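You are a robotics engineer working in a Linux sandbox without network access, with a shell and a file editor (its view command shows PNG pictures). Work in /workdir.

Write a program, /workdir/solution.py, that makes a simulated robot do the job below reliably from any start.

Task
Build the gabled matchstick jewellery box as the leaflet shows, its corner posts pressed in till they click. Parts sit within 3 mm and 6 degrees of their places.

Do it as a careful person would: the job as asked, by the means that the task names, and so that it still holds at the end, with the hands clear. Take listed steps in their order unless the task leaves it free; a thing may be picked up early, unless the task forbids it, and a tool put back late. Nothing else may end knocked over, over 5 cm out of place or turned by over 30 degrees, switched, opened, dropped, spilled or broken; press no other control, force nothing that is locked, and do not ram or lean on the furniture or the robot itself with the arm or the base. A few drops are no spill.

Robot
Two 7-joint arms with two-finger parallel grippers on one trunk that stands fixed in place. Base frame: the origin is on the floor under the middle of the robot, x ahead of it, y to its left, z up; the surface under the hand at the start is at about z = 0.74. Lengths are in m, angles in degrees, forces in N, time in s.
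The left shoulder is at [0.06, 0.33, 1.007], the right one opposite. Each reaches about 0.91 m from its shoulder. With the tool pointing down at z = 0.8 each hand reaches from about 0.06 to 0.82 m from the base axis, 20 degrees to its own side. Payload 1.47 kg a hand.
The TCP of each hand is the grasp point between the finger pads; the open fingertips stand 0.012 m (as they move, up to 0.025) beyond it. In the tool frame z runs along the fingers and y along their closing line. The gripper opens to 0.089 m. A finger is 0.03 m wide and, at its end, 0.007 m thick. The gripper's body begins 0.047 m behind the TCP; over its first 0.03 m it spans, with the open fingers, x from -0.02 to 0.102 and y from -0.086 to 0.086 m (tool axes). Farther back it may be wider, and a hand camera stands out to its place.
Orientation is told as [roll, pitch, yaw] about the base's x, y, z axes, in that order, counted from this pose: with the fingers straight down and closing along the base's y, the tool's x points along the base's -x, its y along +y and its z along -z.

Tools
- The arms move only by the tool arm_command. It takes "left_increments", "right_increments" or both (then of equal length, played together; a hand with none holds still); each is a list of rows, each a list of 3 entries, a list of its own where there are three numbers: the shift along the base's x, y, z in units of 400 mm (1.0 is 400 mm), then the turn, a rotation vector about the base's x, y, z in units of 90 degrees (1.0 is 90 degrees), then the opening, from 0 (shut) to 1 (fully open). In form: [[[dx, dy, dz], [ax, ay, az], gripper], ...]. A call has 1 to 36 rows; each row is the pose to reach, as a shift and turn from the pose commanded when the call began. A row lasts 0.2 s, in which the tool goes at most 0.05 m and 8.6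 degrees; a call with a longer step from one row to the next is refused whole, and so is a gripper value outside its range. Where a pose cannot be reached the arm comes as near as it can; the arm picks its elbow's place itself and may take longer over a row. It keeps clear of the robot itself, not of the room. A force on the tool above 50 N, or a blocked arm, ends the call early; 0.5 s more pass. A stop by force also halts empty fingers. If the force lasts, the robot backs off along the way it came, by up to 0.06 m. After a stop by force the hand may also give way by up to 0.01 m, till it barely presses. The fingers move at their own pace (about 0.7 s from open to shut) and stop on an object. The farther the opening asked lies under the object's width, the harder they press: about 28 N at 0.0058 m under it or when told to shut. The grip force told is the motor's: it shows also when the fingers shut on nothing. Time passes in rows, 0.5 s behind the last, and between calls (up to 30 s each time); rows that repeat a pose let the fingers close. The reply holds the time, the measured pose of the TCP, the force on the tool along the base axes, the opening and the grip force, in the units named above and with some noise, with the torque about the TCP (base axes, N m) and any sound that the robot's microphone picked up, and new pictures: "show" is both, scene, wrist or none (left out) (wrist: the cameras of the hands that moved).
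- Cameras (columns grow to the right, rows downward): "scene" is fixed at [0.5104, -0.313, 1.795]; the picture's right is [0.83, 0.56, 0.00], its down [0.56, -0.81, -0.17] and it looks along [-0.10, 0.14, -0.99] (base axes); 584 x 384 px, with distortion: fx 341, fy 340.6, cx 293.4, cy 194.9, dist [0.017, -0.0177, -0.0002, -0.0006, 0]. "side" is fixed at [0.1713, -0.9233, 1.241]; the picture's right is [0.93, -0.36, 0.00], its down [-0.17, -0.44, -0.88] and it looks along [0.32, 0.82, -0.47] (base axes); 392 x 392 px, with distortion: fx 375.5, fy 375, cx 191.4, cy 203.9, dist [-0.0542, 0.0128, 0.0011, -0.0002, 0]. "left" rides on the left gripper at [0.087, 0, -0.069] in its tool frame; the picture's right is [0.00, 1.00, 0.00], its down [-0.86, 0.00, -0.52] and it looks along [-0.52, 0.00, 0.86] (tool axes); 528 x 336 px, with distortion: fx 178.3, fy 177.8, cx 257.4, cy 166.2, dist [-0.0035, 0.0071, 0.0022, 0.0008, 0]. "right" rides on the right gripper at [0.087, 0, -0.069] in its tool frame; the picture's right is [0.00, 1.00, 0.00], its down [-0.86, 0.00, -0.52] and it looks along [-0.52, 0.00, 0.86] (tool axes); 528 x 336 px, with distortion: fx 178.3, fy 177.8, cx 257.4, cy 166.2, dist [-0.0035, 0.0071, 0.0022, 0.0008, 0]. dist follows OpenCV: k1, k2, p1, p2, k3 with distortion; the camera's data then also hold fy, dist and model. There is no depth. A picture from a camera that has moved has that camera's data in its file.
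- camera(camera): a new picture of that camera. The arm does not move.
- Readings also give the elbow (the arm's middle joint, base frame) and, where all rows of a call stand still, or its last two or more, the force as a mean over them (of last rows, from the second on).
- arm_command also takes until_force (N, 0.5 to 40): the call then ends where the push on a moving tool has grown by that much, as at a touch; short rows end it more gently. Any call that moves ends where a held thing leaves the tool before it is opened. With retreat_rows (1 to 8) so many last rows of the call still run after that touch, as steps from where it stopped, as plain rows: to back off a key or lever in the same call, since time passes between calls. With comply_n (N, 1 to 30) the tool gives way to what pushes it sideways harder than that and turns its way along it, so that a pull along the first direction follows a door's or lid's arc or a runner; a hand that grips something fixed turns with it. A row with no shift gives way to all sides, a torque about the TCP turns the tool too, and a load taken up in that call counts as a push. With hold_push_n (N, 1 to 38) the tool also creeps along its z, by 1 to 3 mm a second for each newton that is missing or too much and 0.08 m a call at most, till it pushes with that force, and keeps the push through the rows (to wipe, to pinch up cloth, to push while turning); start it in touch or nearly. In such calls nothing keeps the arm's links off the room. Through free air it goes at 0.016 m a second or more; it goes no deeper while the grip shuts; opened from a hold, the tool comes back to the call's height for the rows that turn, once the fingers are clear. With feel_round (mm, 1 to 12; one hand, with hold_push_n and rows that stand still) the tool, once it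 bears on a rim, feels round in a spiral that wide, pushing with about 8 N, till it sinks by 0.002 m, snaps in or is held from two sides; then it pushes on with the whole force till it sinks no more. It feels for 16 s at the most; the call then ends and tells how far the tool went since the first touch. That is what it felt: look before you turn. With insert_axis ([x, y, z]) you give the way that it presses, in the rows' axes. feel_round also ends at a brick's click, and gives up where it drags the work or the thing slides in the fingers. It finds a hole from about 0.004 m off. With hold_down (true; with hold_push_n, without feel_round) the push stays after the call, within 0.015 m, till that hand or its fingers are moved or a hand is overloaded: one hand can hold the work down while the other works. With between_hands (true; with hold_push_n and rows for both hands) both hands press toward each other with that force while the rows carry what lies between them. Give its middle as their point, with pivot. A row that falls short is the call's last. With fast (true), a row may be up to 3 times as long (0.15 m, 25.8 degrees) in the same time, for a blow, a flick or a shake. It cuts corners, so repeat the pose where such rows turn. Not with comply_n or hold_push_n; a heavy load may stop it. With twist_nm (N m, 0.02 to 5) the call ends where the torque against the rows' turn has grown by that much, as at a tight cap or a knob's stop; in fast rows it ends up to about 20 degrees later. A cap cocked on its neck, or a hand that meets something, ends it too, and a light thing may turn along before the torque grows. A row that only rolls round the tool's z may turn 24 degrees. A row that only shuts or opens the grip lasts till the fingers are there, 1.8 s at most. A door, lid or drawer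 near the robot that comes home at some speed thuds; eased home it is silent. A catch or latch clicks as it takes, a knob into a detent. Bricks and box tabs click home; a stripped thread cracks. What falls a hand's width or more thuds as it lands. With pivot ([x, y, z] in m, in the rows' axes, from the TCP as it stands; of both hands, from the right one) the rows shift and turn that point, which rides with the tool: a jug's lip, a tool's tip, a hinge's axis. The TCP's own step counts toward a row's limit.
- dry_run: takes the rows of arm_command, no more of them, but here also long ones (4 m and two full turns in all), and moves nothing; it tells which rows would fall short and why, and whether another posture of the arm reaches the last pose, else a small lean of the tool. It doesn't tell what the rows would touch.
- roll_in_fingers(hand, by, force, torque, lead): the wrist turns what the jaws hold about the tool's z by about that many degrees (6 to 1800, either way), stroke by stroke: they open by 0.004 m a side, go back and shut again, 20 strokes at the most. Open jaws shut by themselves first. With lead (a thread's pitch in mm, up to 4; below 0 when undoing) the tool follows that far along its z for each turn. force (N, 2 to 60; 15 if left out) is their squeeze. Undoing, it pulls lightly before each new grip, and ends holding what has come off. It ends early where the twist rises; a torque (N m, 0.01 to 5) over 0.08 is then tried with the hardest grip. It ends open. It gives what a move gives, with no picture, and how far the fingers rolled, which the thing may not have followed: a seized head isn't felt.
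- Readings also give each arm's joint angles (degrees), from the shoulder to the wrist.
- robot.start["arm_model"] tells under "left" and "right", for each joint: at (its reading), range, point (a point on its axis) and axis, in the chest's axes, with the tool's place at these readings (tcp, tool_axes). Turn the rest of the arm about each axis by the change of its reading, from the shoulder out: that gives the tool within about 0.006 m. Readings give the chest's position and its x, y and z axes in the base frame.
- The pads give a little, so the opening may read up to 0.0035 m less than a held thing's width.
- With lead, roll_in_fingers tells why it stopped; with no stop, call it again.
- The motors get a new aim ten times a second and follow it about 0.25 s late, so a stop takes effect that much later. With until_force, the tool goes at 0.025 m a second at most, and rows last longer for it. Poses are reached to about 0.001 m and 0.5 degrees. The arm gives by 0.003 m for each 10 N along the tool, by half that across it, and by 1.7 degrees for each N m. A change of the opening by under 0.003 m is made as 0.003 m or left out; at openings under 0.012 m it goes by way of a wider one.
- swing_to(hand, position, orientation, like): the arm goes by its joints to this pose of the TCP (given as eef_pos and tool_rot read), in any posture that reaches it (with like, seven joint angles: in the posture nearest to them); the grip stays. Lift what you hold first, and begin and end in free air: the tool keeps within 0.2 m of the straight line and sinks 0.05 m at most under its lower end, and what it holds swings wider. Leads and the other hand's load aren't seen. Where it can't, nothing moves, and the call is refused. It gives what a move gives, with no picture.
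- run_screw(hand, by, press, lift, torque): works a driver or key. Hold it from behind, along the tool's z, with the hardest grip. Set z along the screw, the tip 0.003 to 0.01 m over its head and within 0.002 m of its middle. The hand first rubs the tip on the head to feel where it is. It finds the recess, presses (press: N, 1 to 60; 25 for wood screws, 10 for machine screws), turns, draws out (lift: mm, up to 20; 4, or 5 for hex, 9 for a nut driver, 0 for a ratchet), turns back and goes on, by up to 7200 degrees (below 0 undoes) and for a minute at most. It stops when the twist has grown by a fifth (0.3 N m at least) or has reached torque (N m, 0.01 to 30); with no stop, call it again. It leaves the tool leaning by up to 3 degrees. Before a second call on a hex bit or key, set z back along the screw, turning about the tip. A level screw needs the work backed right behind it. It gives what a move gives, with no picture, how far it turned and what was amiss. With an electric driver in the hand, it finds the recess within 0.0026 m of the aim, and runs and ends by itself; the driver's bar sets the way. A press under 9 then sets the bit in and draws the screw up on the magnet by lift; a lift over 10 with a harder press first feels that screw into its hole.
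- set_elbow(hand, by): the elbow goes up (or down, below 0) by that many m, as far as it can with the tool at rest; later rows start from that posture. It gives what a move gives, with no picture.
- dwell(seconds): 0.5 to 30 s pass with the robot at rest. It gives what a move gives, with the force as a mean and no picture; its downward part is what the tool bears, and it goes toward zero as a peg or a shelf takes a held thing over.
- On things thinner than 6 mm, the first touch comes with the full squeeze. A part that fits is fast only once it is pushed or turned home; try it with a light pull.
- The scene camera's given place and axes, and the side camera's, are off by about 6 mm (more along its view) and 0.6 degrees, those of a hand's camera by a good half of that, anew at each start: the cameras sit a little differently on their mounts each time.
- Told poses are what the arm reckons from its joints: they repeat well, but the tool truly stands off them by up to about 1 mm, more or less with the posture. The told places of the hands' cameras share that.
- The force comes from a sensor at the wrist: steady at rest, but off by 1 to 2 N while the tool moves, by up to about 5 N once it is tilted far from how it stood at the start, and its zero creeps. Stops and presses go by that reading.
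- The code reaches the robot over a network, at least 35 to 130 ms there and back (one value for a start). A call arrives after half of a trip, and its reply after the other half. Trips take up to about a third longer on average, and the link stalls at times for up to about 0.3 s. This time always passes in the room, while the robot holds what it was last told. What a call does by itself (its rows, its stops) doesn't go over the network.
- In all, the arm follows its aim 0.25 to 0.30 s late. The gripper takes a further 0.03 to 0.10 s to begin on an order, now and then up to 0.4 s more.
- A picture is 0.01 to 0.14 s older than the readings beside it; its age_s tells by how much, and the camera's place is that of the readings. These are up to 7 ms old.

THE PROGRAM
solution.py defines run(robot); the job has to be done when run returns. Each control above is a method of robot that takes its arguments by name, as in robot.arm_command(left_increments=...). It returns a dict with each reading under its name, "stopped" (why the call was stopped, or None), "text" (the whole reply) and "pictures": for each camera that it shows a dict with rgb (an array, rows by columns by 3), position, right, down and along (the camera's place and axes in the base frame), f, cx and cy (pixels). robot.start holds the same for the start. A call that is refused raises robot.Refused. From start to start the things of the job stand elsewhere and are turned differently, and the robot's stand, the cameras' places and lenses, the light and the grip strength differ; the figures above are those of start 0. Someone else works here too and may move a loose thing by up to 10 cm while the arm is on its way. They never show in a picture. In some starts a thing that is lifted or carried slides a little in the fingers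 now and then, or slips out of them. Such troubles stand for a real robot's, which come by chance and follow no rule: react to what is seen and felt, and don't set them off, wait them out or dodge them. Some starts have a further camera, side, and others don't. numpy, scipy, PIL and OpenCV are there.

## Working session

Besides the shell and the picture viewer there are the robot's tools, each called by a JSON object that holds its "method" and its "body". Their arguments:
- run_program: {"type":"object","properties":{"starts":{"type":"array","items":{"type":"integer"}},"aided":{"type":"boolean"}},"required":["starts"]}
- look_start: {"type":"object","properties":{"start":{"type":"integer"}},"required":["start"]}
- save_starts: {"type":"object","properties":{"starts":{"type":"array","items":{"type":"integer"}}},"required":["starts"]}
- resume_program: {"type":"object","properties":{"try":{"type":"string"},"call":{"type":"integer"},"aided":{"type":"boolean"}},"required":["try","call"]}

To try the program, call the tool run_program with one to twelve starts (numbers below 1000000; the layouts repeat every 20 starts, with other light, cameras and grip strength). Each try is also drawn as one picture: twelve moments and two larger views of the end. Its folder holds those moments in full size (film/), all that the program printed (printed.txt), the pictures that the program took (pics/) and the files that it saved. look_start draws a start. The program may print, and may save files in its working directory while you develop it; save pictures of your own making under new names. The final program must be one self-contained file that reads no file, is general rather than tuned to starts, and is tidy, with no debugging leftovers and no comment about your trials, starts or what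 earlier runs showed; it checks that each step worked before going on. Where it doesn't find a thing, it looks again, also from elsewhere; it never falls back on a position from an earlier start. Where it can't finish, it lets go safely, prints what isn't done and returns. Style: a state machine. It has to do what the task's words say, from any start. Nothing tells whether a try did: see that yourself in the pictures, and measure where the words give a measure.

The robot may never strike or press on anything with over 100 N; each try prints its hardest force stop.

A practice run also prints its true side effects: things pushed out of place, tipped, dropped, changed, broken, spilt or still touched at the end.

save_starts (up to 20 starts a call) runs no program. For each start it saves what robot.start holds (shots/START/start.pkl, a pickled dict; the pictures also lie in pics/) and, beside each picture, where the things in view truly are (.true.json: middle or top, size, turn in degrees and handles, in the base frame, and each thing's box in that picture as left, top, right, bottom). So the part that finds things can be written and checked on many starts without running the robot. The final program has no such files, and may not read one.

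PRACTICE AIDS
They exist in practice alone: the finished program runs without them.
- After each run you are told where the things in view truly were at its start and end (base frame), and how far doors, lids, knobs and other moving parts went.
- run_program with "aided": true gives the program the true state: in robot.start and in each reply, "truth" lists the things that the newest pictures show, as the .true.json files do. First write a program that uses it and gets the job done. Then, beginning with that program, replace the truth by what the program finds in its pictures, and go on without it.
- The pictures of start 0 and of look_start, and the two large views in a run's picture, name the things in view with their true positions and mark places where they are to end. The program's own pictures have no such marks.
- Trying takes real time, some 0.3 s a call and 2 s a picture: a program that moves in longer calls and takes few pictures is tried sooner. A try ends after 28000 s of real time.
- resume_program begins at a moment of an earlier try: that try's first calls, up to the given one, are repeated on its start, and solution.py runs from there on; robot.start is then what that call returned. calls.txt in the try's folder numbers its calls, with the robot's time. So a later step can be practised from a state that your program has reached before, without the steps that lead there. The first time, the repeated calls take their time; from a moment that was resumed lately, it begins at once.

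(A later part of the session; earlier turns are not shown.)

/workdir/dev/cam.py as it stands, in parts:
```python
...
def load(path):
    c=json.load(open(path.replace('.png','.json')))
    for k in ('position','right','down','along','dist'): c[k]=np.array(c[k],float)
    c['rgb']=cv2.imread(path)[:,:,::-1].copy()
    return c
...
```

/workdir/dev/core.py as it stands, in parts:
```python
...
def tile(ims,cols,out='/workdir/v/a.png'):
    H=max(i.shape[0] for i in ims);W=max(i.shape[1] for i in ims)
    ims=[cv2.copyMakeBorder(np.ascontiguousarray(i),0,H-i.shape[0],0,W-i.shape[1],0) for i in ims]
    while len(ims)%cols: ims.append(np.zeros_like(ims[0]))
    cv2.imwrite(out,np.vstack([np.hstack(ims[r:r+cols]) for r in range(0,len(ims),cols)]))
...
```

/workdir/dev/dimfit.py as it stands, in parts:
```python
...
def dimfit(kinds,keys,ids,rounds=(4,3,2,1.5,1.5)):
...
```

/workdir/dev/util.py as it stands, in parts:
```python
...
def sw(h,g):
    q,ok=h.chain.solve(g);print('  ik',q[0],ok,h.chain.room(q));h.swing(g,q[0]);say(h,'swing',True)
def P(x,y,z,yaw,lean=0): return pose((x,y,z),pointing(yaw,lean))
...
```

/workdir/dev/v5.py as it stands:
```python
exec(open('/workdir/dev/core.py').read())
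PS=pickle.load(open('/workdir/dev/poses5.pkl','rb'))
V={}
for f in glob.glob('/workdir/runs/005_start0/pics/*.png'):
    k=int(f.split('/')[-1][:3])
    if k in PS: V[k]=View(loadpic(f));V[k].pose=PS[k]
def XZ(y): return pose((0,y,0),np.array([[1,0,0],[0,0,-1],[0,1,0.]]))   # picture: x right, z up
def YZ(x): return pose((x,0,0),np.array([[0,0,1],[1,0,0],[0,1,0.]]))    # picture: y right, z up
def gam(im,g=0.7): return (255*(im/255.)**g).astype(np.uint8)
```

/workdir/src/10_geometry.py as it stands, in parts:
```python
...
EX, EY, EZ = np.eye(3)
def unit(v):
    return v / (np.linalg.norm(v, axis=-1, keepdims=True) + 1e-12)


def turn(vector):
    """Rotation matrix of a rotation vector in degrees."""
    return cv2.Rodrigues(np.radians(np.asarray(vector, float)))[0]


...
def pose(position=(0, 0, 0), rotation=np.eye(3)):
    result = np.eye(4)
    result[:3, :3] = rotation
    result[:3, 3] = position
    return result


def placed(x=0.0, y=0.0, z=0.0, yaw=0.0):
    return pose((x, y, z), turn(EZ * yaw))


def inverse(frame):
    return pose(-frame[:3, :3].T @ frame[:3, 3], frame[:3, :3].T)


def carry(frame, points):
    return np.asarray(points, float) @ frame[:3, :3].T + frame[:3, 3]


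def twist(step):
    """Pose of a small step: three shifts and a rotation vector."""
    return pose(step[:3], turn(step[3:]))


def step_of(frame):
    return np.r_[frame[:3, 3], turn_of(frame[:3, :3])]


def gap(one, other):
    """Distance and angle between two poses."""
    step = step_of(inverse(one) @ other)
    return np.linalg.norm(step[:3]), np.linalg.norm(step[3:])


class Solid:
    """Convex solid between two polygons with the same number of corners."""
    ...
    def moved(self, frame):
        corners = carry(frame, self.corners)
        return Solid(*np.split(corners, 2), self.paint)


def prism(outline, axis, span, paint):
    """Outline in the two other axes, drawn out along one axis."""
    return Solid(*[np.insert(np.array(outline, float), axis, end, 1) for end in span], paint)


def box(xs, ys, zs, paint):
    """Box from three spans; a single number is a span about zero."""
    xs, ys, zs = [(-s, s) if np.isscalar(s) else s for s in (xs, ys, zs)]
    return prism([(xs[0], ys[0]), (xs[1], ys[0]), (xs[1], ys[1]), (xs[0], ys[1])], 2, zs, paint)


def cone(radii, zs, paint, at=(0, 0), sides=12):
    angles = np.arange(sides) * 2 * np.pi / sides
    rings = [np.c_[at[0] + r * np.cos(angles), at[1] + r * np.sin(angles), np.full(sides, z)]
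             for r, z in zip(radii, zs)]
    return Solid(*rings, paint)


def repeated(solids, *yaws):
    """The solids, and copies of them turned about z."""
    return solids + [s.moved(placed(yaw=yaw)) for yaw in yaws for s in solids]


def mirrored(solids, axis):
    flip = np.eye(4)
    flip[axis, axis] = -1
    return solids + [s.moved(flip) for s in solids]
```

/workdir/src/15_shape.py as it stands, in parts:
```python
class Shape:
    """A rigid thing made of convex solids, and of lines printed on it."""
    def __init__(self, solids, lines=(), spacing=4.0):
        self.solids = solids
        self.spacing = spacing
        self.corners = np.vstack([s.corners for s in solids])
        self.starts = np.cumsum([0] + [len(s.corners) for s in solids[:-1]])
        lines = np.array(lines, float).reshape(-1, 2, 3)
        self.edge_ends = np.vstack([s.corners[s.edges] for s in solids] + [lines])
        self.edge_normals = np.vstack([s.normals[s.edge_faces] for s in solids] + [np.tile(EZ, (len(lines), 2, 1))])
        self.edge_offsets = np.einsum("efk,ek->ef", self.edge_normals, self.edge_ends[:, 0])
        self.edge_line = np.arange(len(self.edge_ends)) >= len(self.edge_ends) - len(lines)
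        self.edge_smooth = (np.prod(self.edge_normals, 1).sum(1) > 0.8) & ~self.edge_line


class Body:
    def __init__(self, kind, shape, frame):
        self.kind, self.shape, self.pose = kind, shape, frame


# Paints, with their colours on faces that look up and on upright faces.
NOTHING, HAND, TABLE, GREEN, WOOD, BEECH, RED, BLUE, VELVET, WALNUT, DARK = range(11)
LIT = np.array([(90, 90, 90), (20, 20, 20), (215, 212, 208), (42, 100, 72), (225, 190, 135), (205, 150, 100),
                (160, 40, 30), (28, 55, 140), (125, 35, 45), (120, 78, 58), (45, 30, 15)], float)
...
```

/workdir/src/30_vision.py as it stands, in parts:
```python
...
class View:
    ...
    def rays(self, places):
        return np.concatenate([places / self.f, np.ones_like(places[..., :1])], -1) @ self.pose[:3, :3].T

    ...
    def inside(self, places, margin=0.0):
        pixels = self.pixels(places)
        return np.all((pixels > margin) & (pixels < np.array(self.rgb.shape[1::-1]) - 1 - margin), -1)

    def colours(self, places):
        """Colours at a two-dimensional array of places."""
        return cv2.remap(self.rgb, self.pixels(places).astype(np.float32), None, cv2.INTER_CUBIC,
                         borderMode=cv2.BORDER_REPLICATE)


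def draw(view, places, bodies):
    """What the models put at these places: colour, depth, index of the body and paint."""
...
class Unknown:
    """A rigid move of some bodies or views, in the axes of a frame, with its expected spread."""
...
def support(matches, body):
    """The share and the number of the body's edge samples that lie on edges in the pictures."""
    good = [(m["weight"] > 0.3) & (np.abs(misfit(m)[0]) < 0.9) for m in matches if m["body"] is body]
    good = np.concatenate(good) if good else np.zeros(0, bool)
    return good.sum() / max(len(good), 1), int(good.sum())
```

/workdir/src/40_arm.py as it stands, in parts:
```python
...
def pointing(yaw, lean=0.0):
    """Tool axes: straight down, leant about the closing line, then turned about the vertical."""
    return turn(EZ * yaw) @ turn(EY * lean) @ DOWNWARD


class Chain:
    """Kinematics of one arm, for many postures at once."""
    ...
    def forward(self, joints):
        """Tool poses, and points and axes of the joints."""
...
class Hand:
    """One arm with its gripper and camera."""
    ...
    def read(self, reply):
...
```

View /workdir/v/a.png

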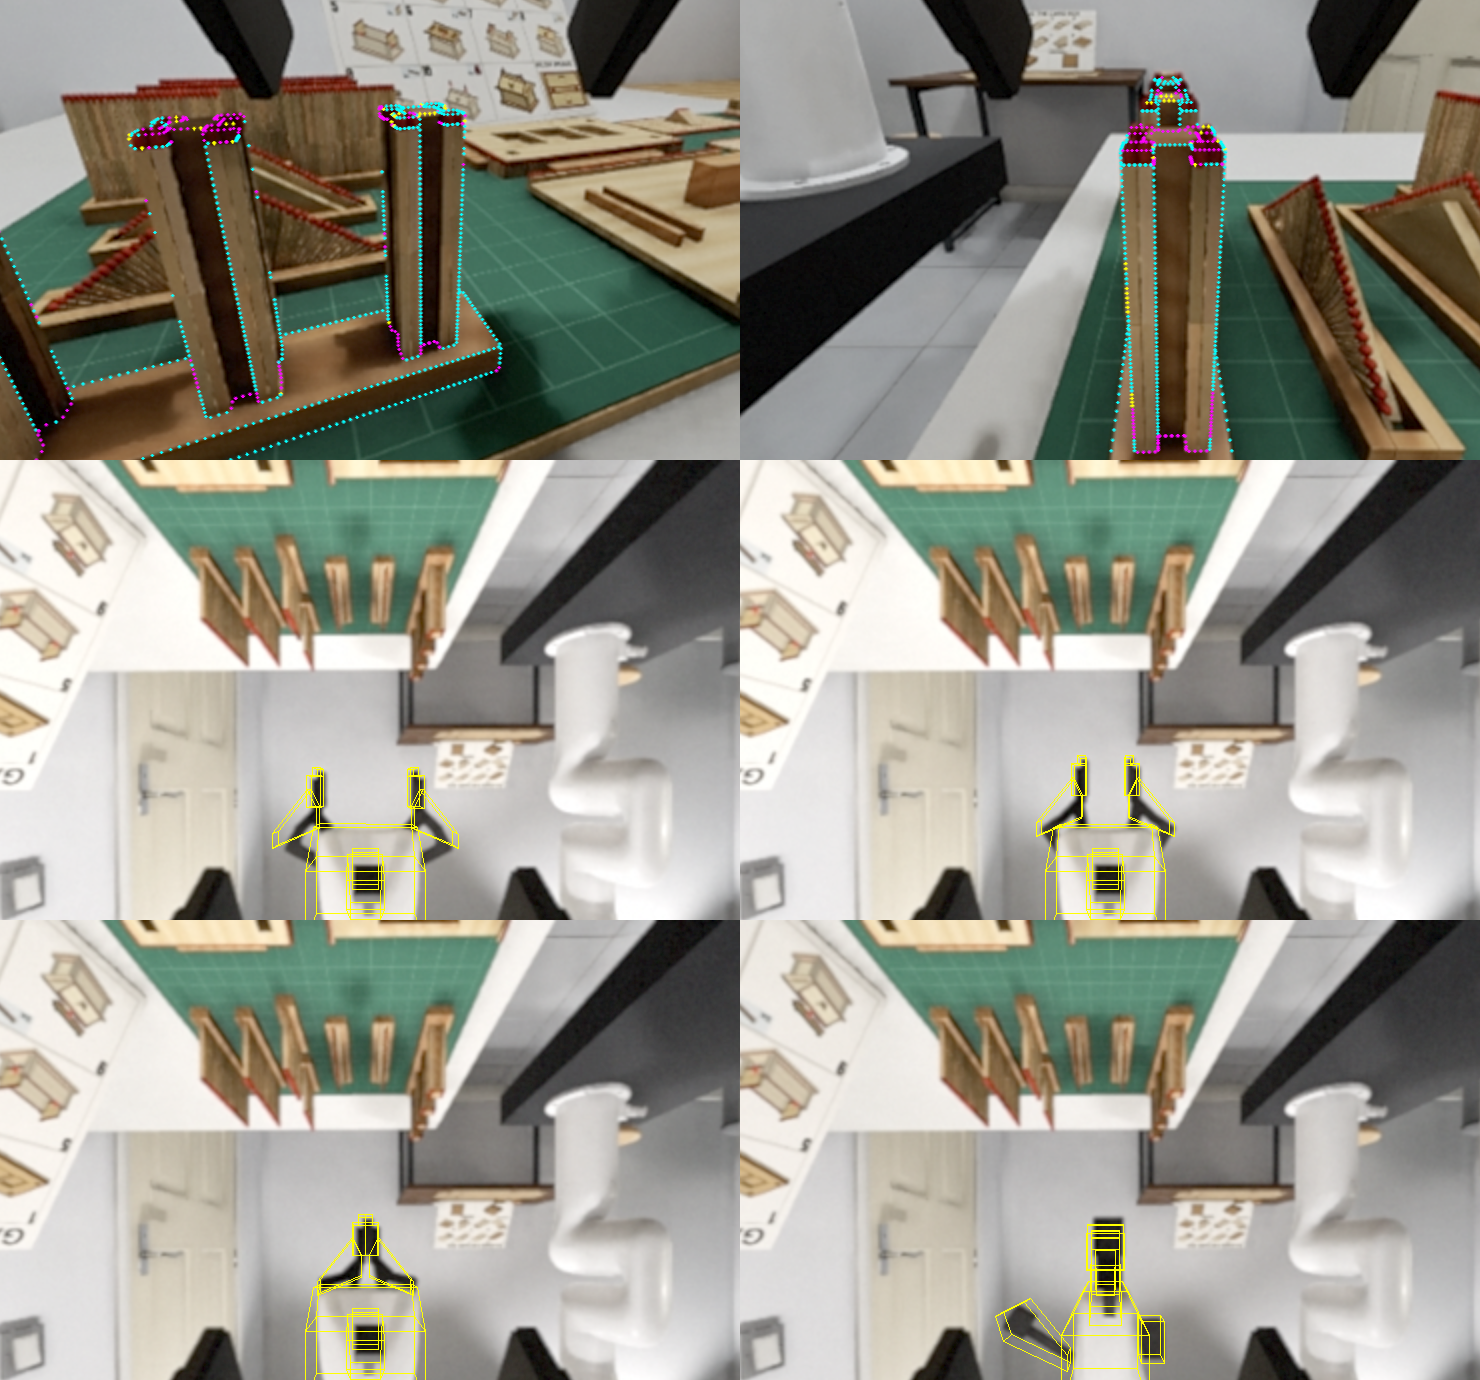

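```bash
cd /workdir
python - <<'E'
exec(open('dev/core.py').read())
ims=[]
for s in range(20):
    row=[]
    for c in ('left','right','scene'):
        im=cv2.imread(f'shots/{s}/pics/000_{c}.png')[:,:,::-1].astype(float)
        r,g,b=im.transpose(2,0,1)
        gm=(g>1.4*r)&(g>1.15*b)&(g>40); wm=(im.min(2)>0.8*im.max(2))&(im.min(2)>np.percentile(im.min(2),80))
        row+=[np.median(im[gm],0).astype(int),np.median(im[wm],0).astype(int)]
    print(s,*row)
    if s in (1,2,3,4,7,11,12,16,19): ims.append(cv2.imread(f'shots/{s}/pics/000_right.png')[::-1,::-1])
tile(ims,3)
E
```

```text
0 [33 69 52] [173 173 170] [46 89 67] [240 233 225] [37 72 52] [232 221 210]
1 [49 90 65] [228 219 211] [51 95 67] [234 226 212] [42 80 55] [223 215 202]
2 [45 82 57] [225 214 203] [44 79 54] [227 214 202] [37 71 50] [226 224 218]
3 [35 72 51] [195 192 181] [30 63 46] [198 188 181] [34 67 47] [226 218 208]
4 [47 90 67] [245 236 226] [30 64 47] [198 195 185] [30 64 47] [206 202 198]
5 [35 72 53] [229 225 217] [38 75 56] [237 228 217] [20 48 34] [215 211 210]
6 [48 89 63] [252 242 227] [36 69 49] [200 190 179] [35 70 50] [231 228 227]
7 [39 82 66] [214 216 216] [30 70 57] [194 202 204] [27 60 48] [211 215 221]
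8 [33 68 47] [247 228 209] [34 75 56] [253 245 237] [34 67 46] [253 231 211]
9 [56 96 69] [243 221 208] [48 86 61] [227 212 200] [35 69 49] [227 216 206]
10 [46 93 72] [228 226 222] [45 91 69] [221 218 210] [40 84 64] [223 222 215]
11 [45 84 55] [235 225 207] [38 72 47] [204 197 181] [35 65 40] [232 223 202]
12 [48 87 61] [245 229 212] [30 63 45] [179 175 168] [27 55 37] [216 205 195]
13 [31 65 46] [192 185 174] [31 68 48] [200 205 198] [30 66 48] [204 207 201]
14 [32 70 54] [189 193 190] [33 73 56] [188 188 184] [35 73 55] [226 228 225]
15 [36 75 55] [200 194 188] [40 83 62] [224 223 216] [40 79 58] [234 225 216]
16 [28 63 47] [189 191 188] [28 63 46] [193 197 189] [29 66 48] [209 215 213]
17 [34 67 52] [210 206 203] [37 71 54] [218 210 201] [29 63 49] [214 217 218]
18 [35 75 54] [210 211 203] [35 72 51] [214 210 201] [31 67 49] [202 206 202]
19 [36 80 64] [200 199 198] [31 73 60] [184 190 191] [31 71 56] [213 211 208]
```

View /workdir/v/a.png

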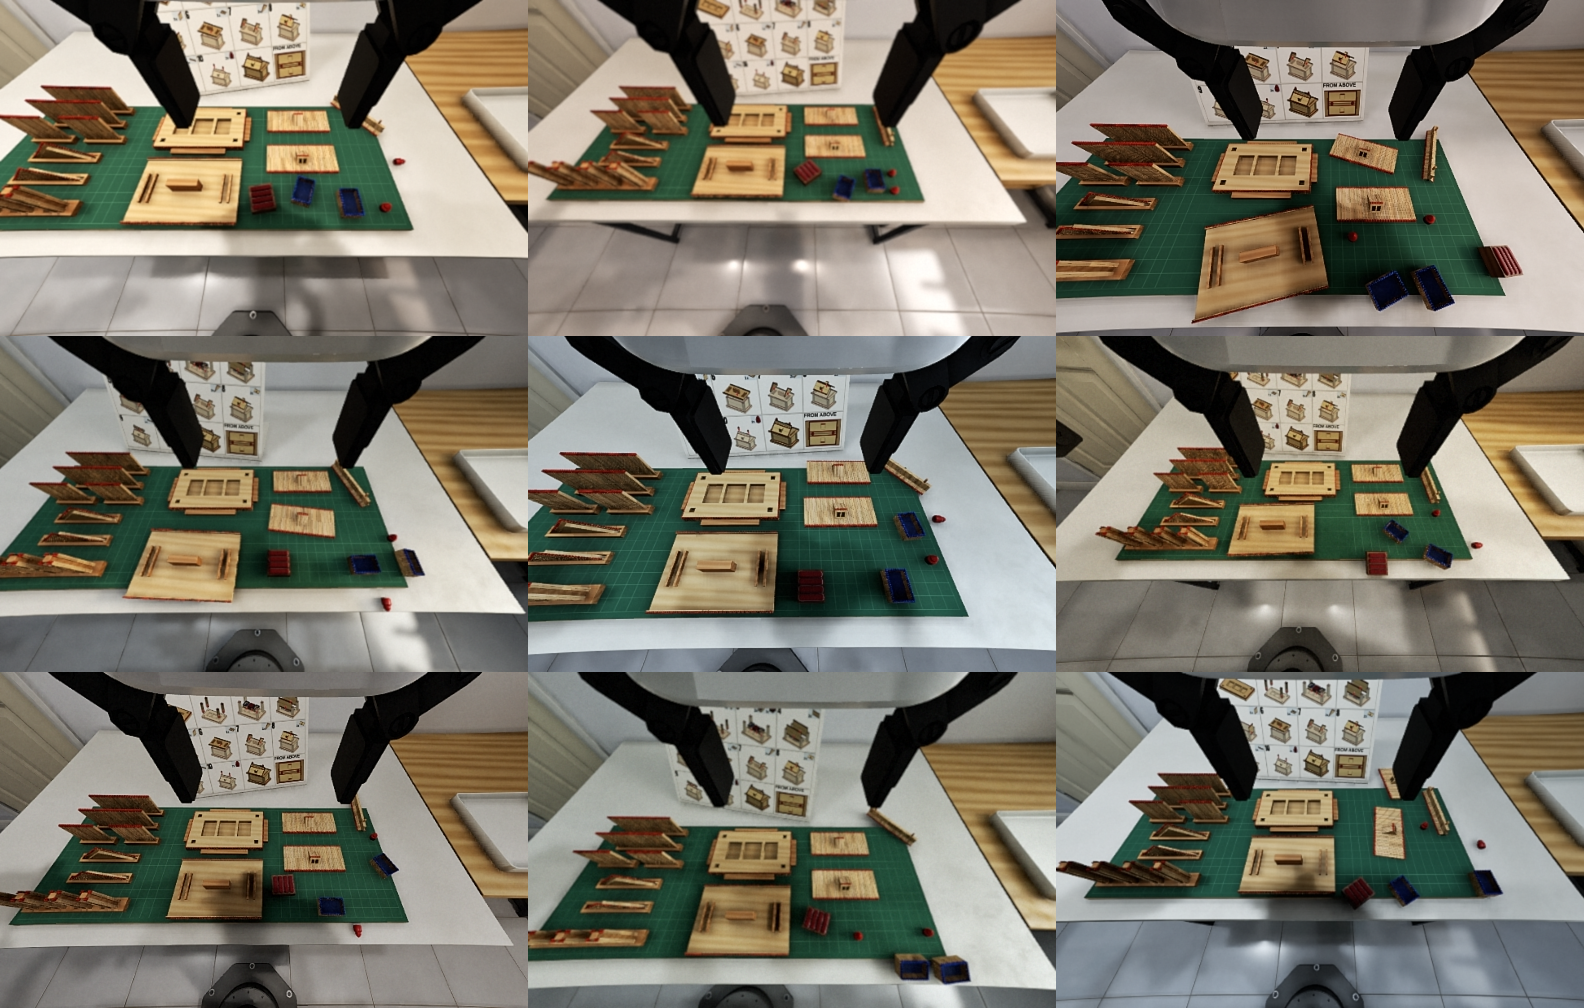

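```bash
cd /workdir && python - <<'E'
exec(open('dev/core.py').read()); exec(open('src/40_arm.py').read())
s=pickle.load(open('shots/0/start.pkl','rb'))
c=Chain(s,'right');T,p,a=c.forward([0,25,0,100,0,55,0]);print(p[0]);print(a[0]);print(T[0]);print(c.limits.T)
print(s.keys());print({k:(v if k!='rgb' else v.shape) for k,v in s['pictures']['right'].items()})
for st in range(20):
    t=json.load(open(f'shots/{st}/pics/000_scene.true.json'))['things']
    print(st,[(x['name'][:6],x['tilt'],x['foot_top_z']) for x in t if x['tilt']>1 or x['foot_top_z'][0]<0.749])
E
```

```text
[[  60.23 -330.08 1007.1 ]
 [  60.23 -330.08 1007.1 ]
 [ 183.99 -329.98 1272.68]
 [ 231.69 -329.93 1250.46]
 [ 556.71 -329.81 1117.48]
 [ 556.71 -329.81 1117.48]
 [ 632.72 -329.78 1020.46]]
[[ 0.    0.    1.  ]
 [-0.    1.    0.  ]
 [ 0.42  0.    0.91]
 [-0.    1.    0.  ]
 [ 0.82  0.   -0.57]
 [-0.    1.    0.  ]
 [ 0.   -0.   -1.  ]]
[[   1.      0.      0.    632.79]
 [   0.     -1.     -0.   -329.83]
 [   0.      0.     -1.    870.66]
 [   0.      0.      0.      1.  ]]
[[-175. -116. -175.   -3. -175.  -95. -175.]
 [ 175.  118.  175.  181.  175.  178.  175.]]
dict_keys(['stopped', 'text', 'clock', 'left_eef_pos', 'left_tool_rot', 'left_contact_force', 'left_moment', 'left_width', 'left_grasp_force', 'left_joint angles', 'left_elbow', 'right_eef_pos', 'right_tool_rot', 'right_contact_force', 'right_moment', 'right_width', 'right_grasp_force', 'right_joint angles', 'right_elbow', 'chest position', 'chest axes', 'pictures', 'arm_model'])
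{'position': array([ 0.31, -0.24,  1.16]), 'right': array([-0.,  1., -0.]), 'down': array([0.86, 0.  , 0.52]), 'along': array([ 0.52,  0.  , -0.86]), 'f': 178.3, 'cx': 257.4, 'cy': 166.2, 'fy': 177.8, 'dist': array([-0.  ,  0.01,  0.  ,  0.  ,  0.  ]), 'model': 'radial', 'age_s': 0.093, 'rgb': (336, 528, 3)}
0 [('finial', 0, [0.74, 0.763])]
1 [('finial', 90, [0.737, 0.758])]
2 []
3 [('ring c', 22, [0.74, 0.781])]
4 [('earrin', 26, [0.739, 0.776]), ('finial', 90, [0.737, 0.758])]
5 []
6 [('earrin', 28, [0.739, 0.777])]
7 [('finial', 90, [0.737, 0.758])]
8 [('earrin', 29, [0.739, 0.777])]
9 []
10 [('earrin', 23, [0.739, 0.785])]
11 [('ring c', 21, [0.74, 0.78]), ('finial', 90, [0.737, 0.758])]
12 [('finial', 90, [0.737, 0.758])]
13 [('finial', 90, [0.737, 0.758])]
14 []
15 [('finial', 90, [0.737, 0.758])]
16 [('earrin', 27, [0.739, 0.776]), ('earrin', 31, [0.739, 0.777])]
17 [('earrin', 18, [0.74, 0.779])]
18 []
19 [('roof p', 6, [0.74, 0.779]), ('finial', 90, [0.737, 0.758])]
```

```bash
cd /workdir && python - <<'E'
s=open('src/10_geometry.py').read()
s=s.replace('''    return np.asarray(points, float) @ frame[:3, :3].T + frame[:3, 3]
''','''    return np.asarray(points, float) @ frame[:3, :3].T + frame[:3, 3]


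def carry_all(frames, points):
    """The same points carried by each of many poses."""
    return points @ frames[:, :3, :3].transpose(0, 2, 1) + frames[:, None, :3, 3]


def raised(frame, height):
    return placed(z=height) @ frame
''')
s=s.replace('''        return Solid(*np.split(corners, 2), self.paint)
''','''        return Solid(*np.split(corners, 2), self.paint)

    def holds(self, points, margin=0.0):
        return (points @ self.normals.T - self.offsets).max(-1) <= margin

    def skin(self, spacing):
        """Points spread over the surface."""
        def between(one, other):
            count = int(np.ceil(np.linalg.norm(other - one, axis=-1).max() / spacing))
            return np.linspace(one, other, count + 1)

        first, second = np.split(self.corners, 2)
        rims = np.vstack([between(np.array([first[k - 1], second[k - 1]]), np.array([first[k], second[k]]))[1:]
                          for k in range(len(first))])
        sheets = [between(rims[:, 0], rims[:, 1])] + [between(rim, rim * 0 + rim.mean(0))[1:, ::2]
                                                      for rim in (rims[:, 0], rims[:, 1])]
        return np.vstack([sheet.reshape(-1, 3) for sheet in sheets])

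    def tops(self, frame, xs, ys):
        """Heights of the solid over a grid, once it is carried by the frame; -inf beside it."""
        normals = self.normals @ frame[:3, :3].T
        offsets = self.offsets + normals @ frame[:3, 3]
        upward = np.where(np.abs(normals[:, 2]) < 1e-4, 1e-4, normals[:, 2])
        levels = np.array([(d - n[0] * xs[:, None] - n[1] * ys) / u for n, d, u in zip(normals, offsets, upward)])
        top = levels[upward > 0].min(0)
        return np.where(top >= levels[upward < 0].max(0), top, -np.inf)
''')
s=s.replace("sides=12","sides=16")
open('src/10_geometry.py','w').write(s)
s=open('src/15_shape.py').read()
s=s.replace('''& ~self.edge_line

''','''& ~self.edge_line
        self.low, self.high = self.corners.min(0), self.corners.max(0)
        self.middle = (self.low + self.high) / 2

    def holds(self, points, margin=0.0):
        """Which points lie in the thing or within the margin of it."""
        result = np.all((points > self.low - margin) & (points < self.high + margin), -1)
        result[result] = np.any([s.holds(points[result], margin) for s in self.solids], 0)
        return result

''')
s=s.replace('''        self.kind, self.shape, self.pose = kind, shape, frame
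''','''        self.shape, self.pose = shape, frame

    @property
    def middle(self):
        return carry(self.pose, self.shape.middle)

    @property
    def corners(self):
        return carry(self.pose, self.shape.corners)
''').replace("def __init__(self, kind, shape, frame)","def __init__(self, shape, frame)")
s=s.replace("class Body:\n",'class Body:\n    """A shape at a pose."""\n\n')
open('src/15_shape.py','w').write(s)
E
cp src/15_shape.py dev/15_shape_new.py
cat > src/20_parts.py <<'E'


# --------------------------------------------------------------------------
# The kit. Each part is drawn as it sits in the box, with y along the box.
# --------------------------------------------------------------------------

class Kind(Shape):
    """A sort of part.

    likes:   rotation vectors that, about its middle, leave it the same
    rests:   rotation vectors that lay it as it can lie, the usual way first
    pinches: where the fingers can take it: closing axis, the solid they press on, a point to aim at
    stroke:  how far it goes straight down into its seat
    """

    def __init__(self, name, solids, likes=(), rests=(), pinches=(), stroke=0.0, rack=None):
        super().__init__(solids, spacing=3.0)
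        self.name, self.pinches, self.stroke, self.rack = name, pinches, stroke, rack
        self.likes = np.array([pose(self.middle - turn(v) @ self.middle, turn(v)) for v in [(0, 0, 0), *likes]])
        self.rests = [turn(v) for v in [(0, 0, 0), *rests]]


class Part(Body):
    def __init__(self, kind, frame):
        super().__init__(kind, frame)
        self.kind = kind


def rack(length, slot, width, height):
    return Shape(repeated([box(length + 5, (slot, width), (0, height), BEECH),
                           box((length + 0.7, length + 5), slot, (0, height), BEECH)], 180))


def base_kind():
    body = (-16, 0)
    ends = [box(58.7, (85.2, 96.1), body, WOOD), box(37.3, (74.8, 85.2), body, WOOD),
            box(25.5, (64.6, 74.8), body, WOOD), box(25.5, (22.4, 29.3), body, WOOD),
            box(60.3, (96.1, 97.7), (-3.5, -0.4), RED), box(60.3, (96.1, 97.7), (-16, -3.5), WOOD),
            box(58.7, (74.8, 85.2), (-16, -9.5), DARK), box(36.4, (98.3, 110.3), (-16, -7), BEECH)]
    sides = [box((25.5, 58.7), 74.8, body, WOOD), *mirrored([box((47.7, 58.7), (74.8, 85.2), body, WOOD)], 1),
             box((58.7, 60.3), 96.1, (-3.5, -0.4), RED), box((58.7, 60.3), 96.1, (-16, -3.5), WOOD),
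             box((60.7, 72.6), 58.8, (-16, -7), BEECH)]
    return Kind("base", repeated(ends + sides, 180) + [box(25.5, 64.6, (-16, -9.5), WOOD)], likes=[EZ * 180])


def post_kind():
    corner = (3.25, 8.9)
    solids = repeated([box(corner, corner, (0, 72), WOOD), box(corner, corner, (72, 74.6), RED)], 90, 180, 270)
    solids += [box(5, 5, (0, 74.4), WALNUT), box(4.85, 4.85, (-7.8, 0), BEECH),
               Solid(*[[(s, s, z), (-s, s, z), (-s, -s, z), (s, -s, z)] for s, z in ((4.85, -7.8), (3.7, -9))], BEECH)]
    return Kind("post", solids, likes=[EZ * 90, EZ * 180, EZ * 270], rests=[EX * 90],
                pinches=[(0, box(9, 9, (0, 72), WOOD), (0, 0, 52))], stroke=9)


def wall_kind(name, length):
    solids = [box(length, 2.5, zs, paint) for zs, paint in (((0, 2.9), RED), ((2.9, 71.7), WOOD), ((71.7, 74.6), RED))]
    return Kind(name, solids, likes=[EZ * 180, EX * 180, EY * 180], rests=[EX * 90],
                pinches=[(1, box(length, 2.5, (3, 72), WOOD), (0, 0, 58))], stroke=75,
                rack=rack(length, 3.2, 9.3, 11.7))


def dish_kind():
    solids = [box(22.7, 14.7, (0, 1), WOOD), box(22.7, 14.7, (1, 8.2), BLUE)]
    for zs, paint in (((0, 20.6), WOOD), ((20.6, 23.5), BLUE)):
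        solids += repeated([box((22.7, 24.9), 16.9, zs, paint), box(22.7, (14.7, 16.9), zs, paint)], 180)
    body = box(25, 17, (0, 21), WOOD)
    return Kind("dish", solids, likes=[EZ * 180], rests=[EX * 90, EY * 90, EX * 180],
                pinches=[(0, body, (0, 0, 16)), (1, body, (0, 0, 16))], stroke=9.5)


def cushion_kind():
    body = box(25, 22, (0, 19.8), WALNUT)
    return Kind("cushion", [body, box(22.5, 19.5, (19.8, 22.4), VELVET)], likes=[EZ * 180],
                rests=[EX * 90, EY * 90, EX * 180], pinches=[(0, body, (0, 0, 16)), (1, body, (0, 0, 16))], stroke=9.5)


def lid_kind():
    handle = box(7, 27.5, (5, 32.7), BEECH)
    halves = [box((64, 65.7), 98.3, (0, 10), WOOD), box((65.7, 67.9), 98.3, (0, 8), WOOD),
              box((65.7, 67.9), 98.3, (8, 10.9), RED),
              box(30, (64.8, 68.7), (5, 12.5), BEECH), box(30, (79.1, 83), (5, 12.5), BEECH)]
    return Kind("lid", [box(64, 98.3, (0, 5), WOOD), box(39.2, 70.2, (-4, 0), WOOD), handle] + repeated(halves, 180),
                likes=[EZ * 180], pinches=[(0, handle, (0, 0, 20))], stroke=4)


def gable_kind():
    fan = (1.9, 4.6)
    backing = [(-56.2, 0), (56.2, 0), (56.2, 2.8), (0, 42.3), (-56.2, 2.8)]
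    solids = [prism([(-63.4, 0), (63.4, 0), (63.4, 6.5), (0, 50.8), (-63.4, 6.5)], 1, fan, WOOD),
              prism(backing, 1, (-4.6, 1.9), WOOD),
              *mirrored([prism([(63.4, 6.5), (63.4, 9), (0, 53.3), (0, 50.8)], 1, fan, RED)], 0)]
    return Kind("gable", solids, rests=[EX * 90, EX * -90],
                pinches=[(1, prism(backing, 1, (-4.7, 4.7), WOOD), (0, 0, 28))], stroke=7.5,
                rack=rack(63.4, 5.2, 11.3, 8.9))


def roof_kind():
    dormer = prism([(18.6, 4.9), (6.7, 21.5), (-19.5, 4.9)], 1, (-11.9, 11.9), WOOD)
    solids = [box(32.8, 74.3, (0, 4.9), WOOD), dormer, box((4.2, 7.7), 11.9, (20, 22.2), RED),
              *mirrored([box((32.8, 36.1), 74.3, (0, 4.9), RED)], 0)]
    return Kind("roof panel", solids, pinches=[(1, dormer, (3, 0, 12))], stroke=9)


def ridge_kind():
    def wing(inner, outer, paint):
        outline = [(inner, 0), (outer, 0), (outer, 3.4), (inner, 3.4)]
        return prism([(x, 9.55 - 0.7 * x + rise) for x, rise in outline], 1, (-73.6, 73.6), paint)

    fin = box(3.5, 73.6, (8.8, 24.7), WOOD)
    halves = [wing(1.5, 9.8, WOOD), wing(9.8, 11.8, RED), cone((2.5, 2.5), (24.7, 34.7), BEECH, (0, 58))]
    return Kind("ridge", [fin] + repeated(halves, 180), likes=[EZ * 180], rests=[EY * 107],
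                pinches=[(0, fin, (0, 0, 19))], stroke=6)


def finial_kind():
    outline = [(7.9, 0), (7.9, 10.6), (5.7, 14.3), (6.1, 16.9), (1, 23)]
    solids = [cone(*zip(*pair), RED) for pair in zip(outline, outline[1:])]
    return Kind("finial", solids, likes=[EZ * yaw for yaw in range(15, 360, 15)], rests=[EX * 90],
                pinches=[(1, box(2, 7.8, (1, 10.6), RED), (0, 0, 7))], stroke=10)


BASE, POST, DISH, CUSHION, LID = base_kind(), post_kind(), dish_kind(), cushion_kind(), lid_kind()
LONG_WALL, END_WALL = wall_kind("long wall", 74.4), wall_kind("end wall", 36.9)
GABLE, ROOF, RIDGE, FINIAL = gable_kind(), roof_kind(), ridge_kind(), finial_kind()

BOARD = Shape([box(160, 410, (-1, 0), GREEN), box(160, 410, (-11, -1), WOOD)],
              [[(x, -400, 0), (x, 400, 0)] for x in range(-150, 151, 20)]
              + [[(-150, y, 0), (150, y, 0)] for y in range(-400, 401, 20)], 8.0)
TABLE_TOP = Shape([box((-200, 600), 620, (-40, -11), TABLE)])
LEAFLET_SPACE = Shape([prism([(190, 0), (190, 20), (330, 260), (480, 260), (480, 0)], 1, (-400, 400), NOTHING)])
BOARD_HEIGHT = 751.0
E
cat > src/35_finding.py <<'E'


# --------------------------------------------------------------------------
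# Finding parts: several pictures vote on what fills each small cube of space.
# --------------------------------------------------------------------------

WOODEN, REDDISH, BLUISH, BARE = range(4)
TINT_OF = {RED: REDDISH, VELVET: REDDISH, BLUE: BLUISH}


def tints(rgb):
    """How much each pixel looks like wood, red, blue, or the bare mat or table."""
    def ramp(value, low, high):
        return np.clip((value - low) / (high - low), 0, 1)

    r, g, b = np.moveaxis(rgb, -1, 0)
    warm = ramp((r - b) / (r + b + 10), 0.1, 0.18) * ramp(r - g, -6, 4)
    red = warm * ramp((r - 2 * g + b) / (r + 20), 0.08, 0.35)
    blue = ramp((b - np.maximum(r, g)) / (b + 15), 0.1, 0.3)
    return np.stack([warm - red, red, blue, (1 - np.maximum(warm, blue)) * ramp(g, 18, 30)], -1)


class Volume:
    """A block of cubes; each has its mean tints over the views, and how bare it looks in the barest."""

    CELL = 2.0

    def __init__(self, views, low, high):
        self.low = np.array(low, float)
        self.size = np.ceil((high - self.low) / self.CELL).astype(int)
        sums = np.zeros((self.size[2], self.size[1], self.size[0], 4), np.float32)
        bare = np.zeros(sums.shape[:-1], np.float32)
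        for view in views:
            corner = -view.centre
            places = np.stack(np.meshgrid(*[np.arange(n) for n in view.rgb.shape[1::-1]]), -1) + corner
            hands = cv2.dilate((draw(view, places[::4, ::4], view.hands)[2] >= 0).astype(np.uint8), np.ones((3, 3)))
            clear = view.inside(places) & (np.kron(hands, np.ones((4, 4)))[:len(places), :places.shape[1]] == 0)
            tint = tints(view.colours(places)) * clear[..., None]
            weight = clear * np.maximum(-unit(view.rays(places))[..., 2] - 0.4, 0)
            votes = (np.dstack([tint[..., :BARE], np.ones_like(weight)]) * weight[..., None]).astype(np.float32)
            barest = cv2.erode((tint[..., BARE] * (weight > 0)).astype(np.float32), np.ones((3, 3)))
            lens = np.array([[view.f, 0, -corner[0]], [0, view.f, -corner[1]], [0, 0, 1]]) @ view.pose[:3, :3].T
            for k in range(self.size[2]):
                layer = lens @ np.column_stack([EX * self.CELL, EY * self.CELL,
                                                self.low + EZ * k * self.CELL - view.eye])
                warp = dict(M=layer, dsize=tuple(self.size[:2]), flags=cv2.INTER_LINEAR | cv2.WARP_INVERSE_MAP)
                sums[k] += cv2.warpPerspective(votes, **warp)
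                np.maximum(bare[k], cv2.warpPerspective(barest, **warp), out=bare[k])
        sums /= np.maximum(sums[..., BARE:], 0.4)
        sums[..., BARE] = bare
        self.cubes = np.ascontiguousarray(np.moveaxis(sums, -1, 0))

    def at(self, cubes, points):
        index = np.clip(((points - self.low) / self.CELL + 0.5).astype(np.int32), 0, self.size - 1)
        return cubes[index[..., 2], index[..., 1], index[..., 0]]

    def claim(self, body):
        """Takes the colours of a known body out of the vote."""
        first = np.clip((body.corners.min(0) - 8 - self.low) // self.CELL, 0, self.size).astype(int)
        last = np.clip((body.corners.max(0) + 10 - self.low) // self.CELL, 0, self.size).astype(int)
        index = np.mgrid[first[0]:last[0], first[1]:last[1], first[2]:last[2]].reshape(3, -1).T
        for rise in (-6, 0, 6):
            x, y, z = index[body.shape.holds(carry(inverse(body.pose), self.low + index * self.CELL + EZ * rise), 3)].T
            self.cubes[:BARE, z, y, x] = 0

    def agreement(self, probes, poses):
        """How well the cubes bear a part out at each of these poses, from 0 to 1."""
        marks, tint, wood, inner, outer = probes
        score = self.at(self.cubes[tint], carry_all(poses, marks)).mean(1) ** 0.7
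        score *= 1 - self.at(self.cubes[BARE], carry_all(poses, inner)).mean(1)
        score *= 0.3 + 0.7 * self.at(self.cubes[BARE], carry_all(poses, outer)).mean(1)
        if len(wood):
            score *= 0.4 + 0.6 * self.at(self.cubes[WOODEN], carry_all(poses, wood)).mean(1)
        return score

    def guesses(self, kind, rest, heights):
        """Likely poses of a part that lies about this way, with its lowest point within the heights."""
        probes = probes_of(kind, rest)
        marks, tint = probes[:2]
        anchor = marks[np.linalg.norm(marks - kind.middle, axis=1).argmin()]
        rise = (rest @ anchor)[2] - (kind.corners @ rest[2]).min()
        wide = ndimage.maximum_filter(self.cubes[tint], 3)
        spots = np.argwhere(wide[::2, ::2, ::2] > 0.3)[:, ::-1] * 2 * self.CELL + self.low
        spots = spots[(spots[:, 2] - rise > heights[0] - 2) & (spots[:, 2] - rise < heights[1] + 2)]
        if not len(spots):
            return []
        poses = []
        for yaw in range(0, 360, 3 if np.ptp(marks, axis=0).max() > 60 else 10):
            rotation = turn(EZ * yaw) @ rest
            votes = self.at(wide, spots[:, None] + (marks[::4] - anchor) @ rotation.T).mean(1)
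            poses += [pose(spots[k] - rotation @ anchor, rotation) for k in np.argsort(-votes)[:150]]
        poses = np.array(poses)
        poses = poses[np.argsort(-self.agreement(probes, poses))]
        results = []
        while len(poses) and len(results) < 10:
            results.append(self.improve(kind, probes, poses[0], heights))
            near = np.linalg.norm(carry_all(poses, kind.middle[None])[:, 0] - carry(poses[0], kind.middle), axis=1) < 8
            alike = np.einsum("nab,kab->nk", poses[:, :3, :3], (poses[0] @ kind.likes)[:, :3, :3]).max(1) > 2.7
            poses = poses[~(near & alike)]
        return results

    def improve(self, kind, probes, frame, heights):
        """Climbs from a guess by random steps; returns the score and the pose."""
        random = np.random.default_rng(0)
        swing = 60 / np.linalg.norm(kind.high - kind.middle)
        for size in np.repeat([3.0, 2.0, 1.2, 0.7], 4):
            steps = random.normal(size=(120, 6)) * size * [1, 1, 1, swing, swing, swing] * (random.random((120, 6)) < 0.6)
            steps[0] = 0
            poses = np.tile(np.eye(4), (len(steps), 1, 1))
            poses[:, :3, :3] = Rotation.from_rotvec(steps[:, 3:], degrees=True).as_matrix() @ frame[:3, :3]
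            poses[:, :3, 3] = carry(frame, kind.middle) + steps[:, :3] - poses[:, :3, :3] @ kind.middle
            lowest = carry_all(poses, kind.corners)[..., 2].min(1)
            scores = self.agreement(probes, poses) - 0.03 * np.abs(lowest - np.clip(lowest, *heights))
            frame = poses[scores.argmax()]
        return scores.max(), frame


def probes_of(kind, rest):
    """Points that tell a part: its red or blue marks with their tint, its wood, its inside and the air around it."""
    def some(points, count):
        return points[np.random.default_rng(0).permutation(len(points))[:count]]

    corners = kind.corners @ rest.T
    low, high = corners.min(0), corners.max(0)
    xs, ys = [np.arange(low[k] - 7, high[k] + 7, 0.7) for k in (0, 1)]
    tops = np.array([s.tops(pose(rotation=rest), xs, ys) for s in kind.solids])
    surface = np.dstack([*np.meshgrid(xs, ys, indexing="ij"), tops.max(0) - 0.7])
    covered = np.isfinite(surface[..., 2])
    tint = np.array([TINT_OF.get(s.paint, WOODEN) for s in kind.solids])[tops.argmax(0)]
    mark = max(REDDISH, tint[covered].max()) if (tint[covered] != WOODEN).any() else WOODEN
    cloud = np.random.default_rng(0).uniform(low - 8, high + 8, (6000, 3))
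    cloud = cloud[cloud[:, 2] > low[2] + 2] @ rest
    hull = ConvexHull(kind.corners).equations
    outside = (cloud @ hull[:, :3].T + hull[:, 3]).max(1)
    return (some(surface[covered & (tint == mark)], 80) @ rest, mark, some(surface[covered & (tint == WOODEN)], 50) @ rest,
            some(cloud[kind.holds(cloud)], 60), some(cloud[(outside > 4) & (outside < 8)], 80))


def confirm(views, part, scene, spread, reaches):
    """Fits a part to its edges in the views; returns the share of its edges that were found."""
    nearest = sorted(views, key=lambda view: np.linalg.norm(view.eye - part.middle))[:4]
    others = [body for body in scene if body is not part]
    matches = fit(nearest, [part], others + [part], [Unknown([part], spread, pose(part.middle))], reaches)
    share, count = support(matches, part)
    return share * min(count / 20, 1)


def find(kind, count, volume, views, scene, heights):
    """Up to `count` parts of a kind that are not yet in the scene."""
    found = []
    for rests in (kind.rests[:2], kind.rests[2:]):
        guesses = sorted((g for rest in rests for g in volume.guesses(kind, rest, heights)), key=lambda g: -g[0])
        tried = []
        for score, frame in guesses:
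            part = Part(kind, frame)
            if score > max(0.06, 0.4 * guesses[0][0]) and not any(same(part, other) for _, other in tried):
                share = confirm(views, part, scene, (3, 3, 3, 6, 6, 6), (4, 3, 2, 1.5))
                tried.append((share * score ** 0.3 * (share > 0.5), part))
                TRACE(kind, score, share, part)
        for merit, part in sorted(tried, key=lambda t: -t[0]):
            if merit > 0 and len(found) < count and not any(overlap(part, other) for other in scene + found):
                found.append(part)
                volume.claim(part)
        if len(found) == count:
            break
    return found


def astray(part, frame):
    """Distance and angle between a part and a pose, whichever of its like sides it shows."""
    poses = part.pose @ part.kind.likes
    nearest = poses[np.einsum("kab,ab->k", poses[:, :3, :3], frame[:3, :3]).argmax()]
    return np.linalg.norm(part.middle - carry(frame, part.kind.middle)), gap(nearest, frame)[1]


def same(part, other):
    distance, angle = astray(part, other.pose)
    return distance < 3 and angle < 10


def overlap(part, other):
    """Whether a good share of the part would lie inside the other body."""
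    points = carry(inverse(other.pose) @ part.pose, np.vstack([s.skin(6) for s in part.shape.solids]))
    return isinstance(other, Part) and other.shape.holds(points, 1.5).mean() > 0.25
E
cat > src/00_head.py <<'E'
import itertools

import cv2
import numpy as np
from scipy import ndimage
from scipy.spatial import ConvexHull
from scipy.spatial.transform import Rotation
E
cat > dev/exp8.py <<'E'
def run(robot):
    import pickle
    L=Hand(robot,'left');R=Hand(robot,'right')
    sw(L,P(330,520,1070,215));sw(R,P(330,-520,1070,145))
    out={'scene':robot.camera(camera='scene')}
    t=[t for t in out['scene']['truth'] if t['name']=='corner post']
    t=t or [t for t in robot.start['truth'] if t['name']=='corner post']
    c=np.array(t[0]['centre'])*1000+[124,-370,0]
    for H,s in ((L,1),(R,-1)):
        for x,y,yaw,lean in ((-110,350,180,-20),(90,330,180,-31),(60,110,180+s*-70,-25),(-90,110,180+s*50,-25)):
            Rm=pointing(yaw,lean);g=pose(np.array([c[0]+x,c[1]+s*y,1020])-Rm@np.array([87,0,-69]),Rm)
            try: sw(H,g);out[H.name,x,y]=robot.camera(camera=H.name)
            except robot.Refused as e: print(e)
        sw(H,P(330,s*520,1070,180+s*35))
E
python - <<'E'
exec(open('/workdir/dev/core.py').read()); exec(open('/workdir/src/40_arm.py').read())
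for l in (-31,31): print(l,pointing(180,l)@np.array([-0.5166,0,0.8562]),pointing(180,l)[:,2])
E
```

```text
-31 [-0.88  0.   -0.47] [-0.52  0.   -0.86]
31 [-0.  0. -1.] [ 0.52 -0.   -0.86]
```

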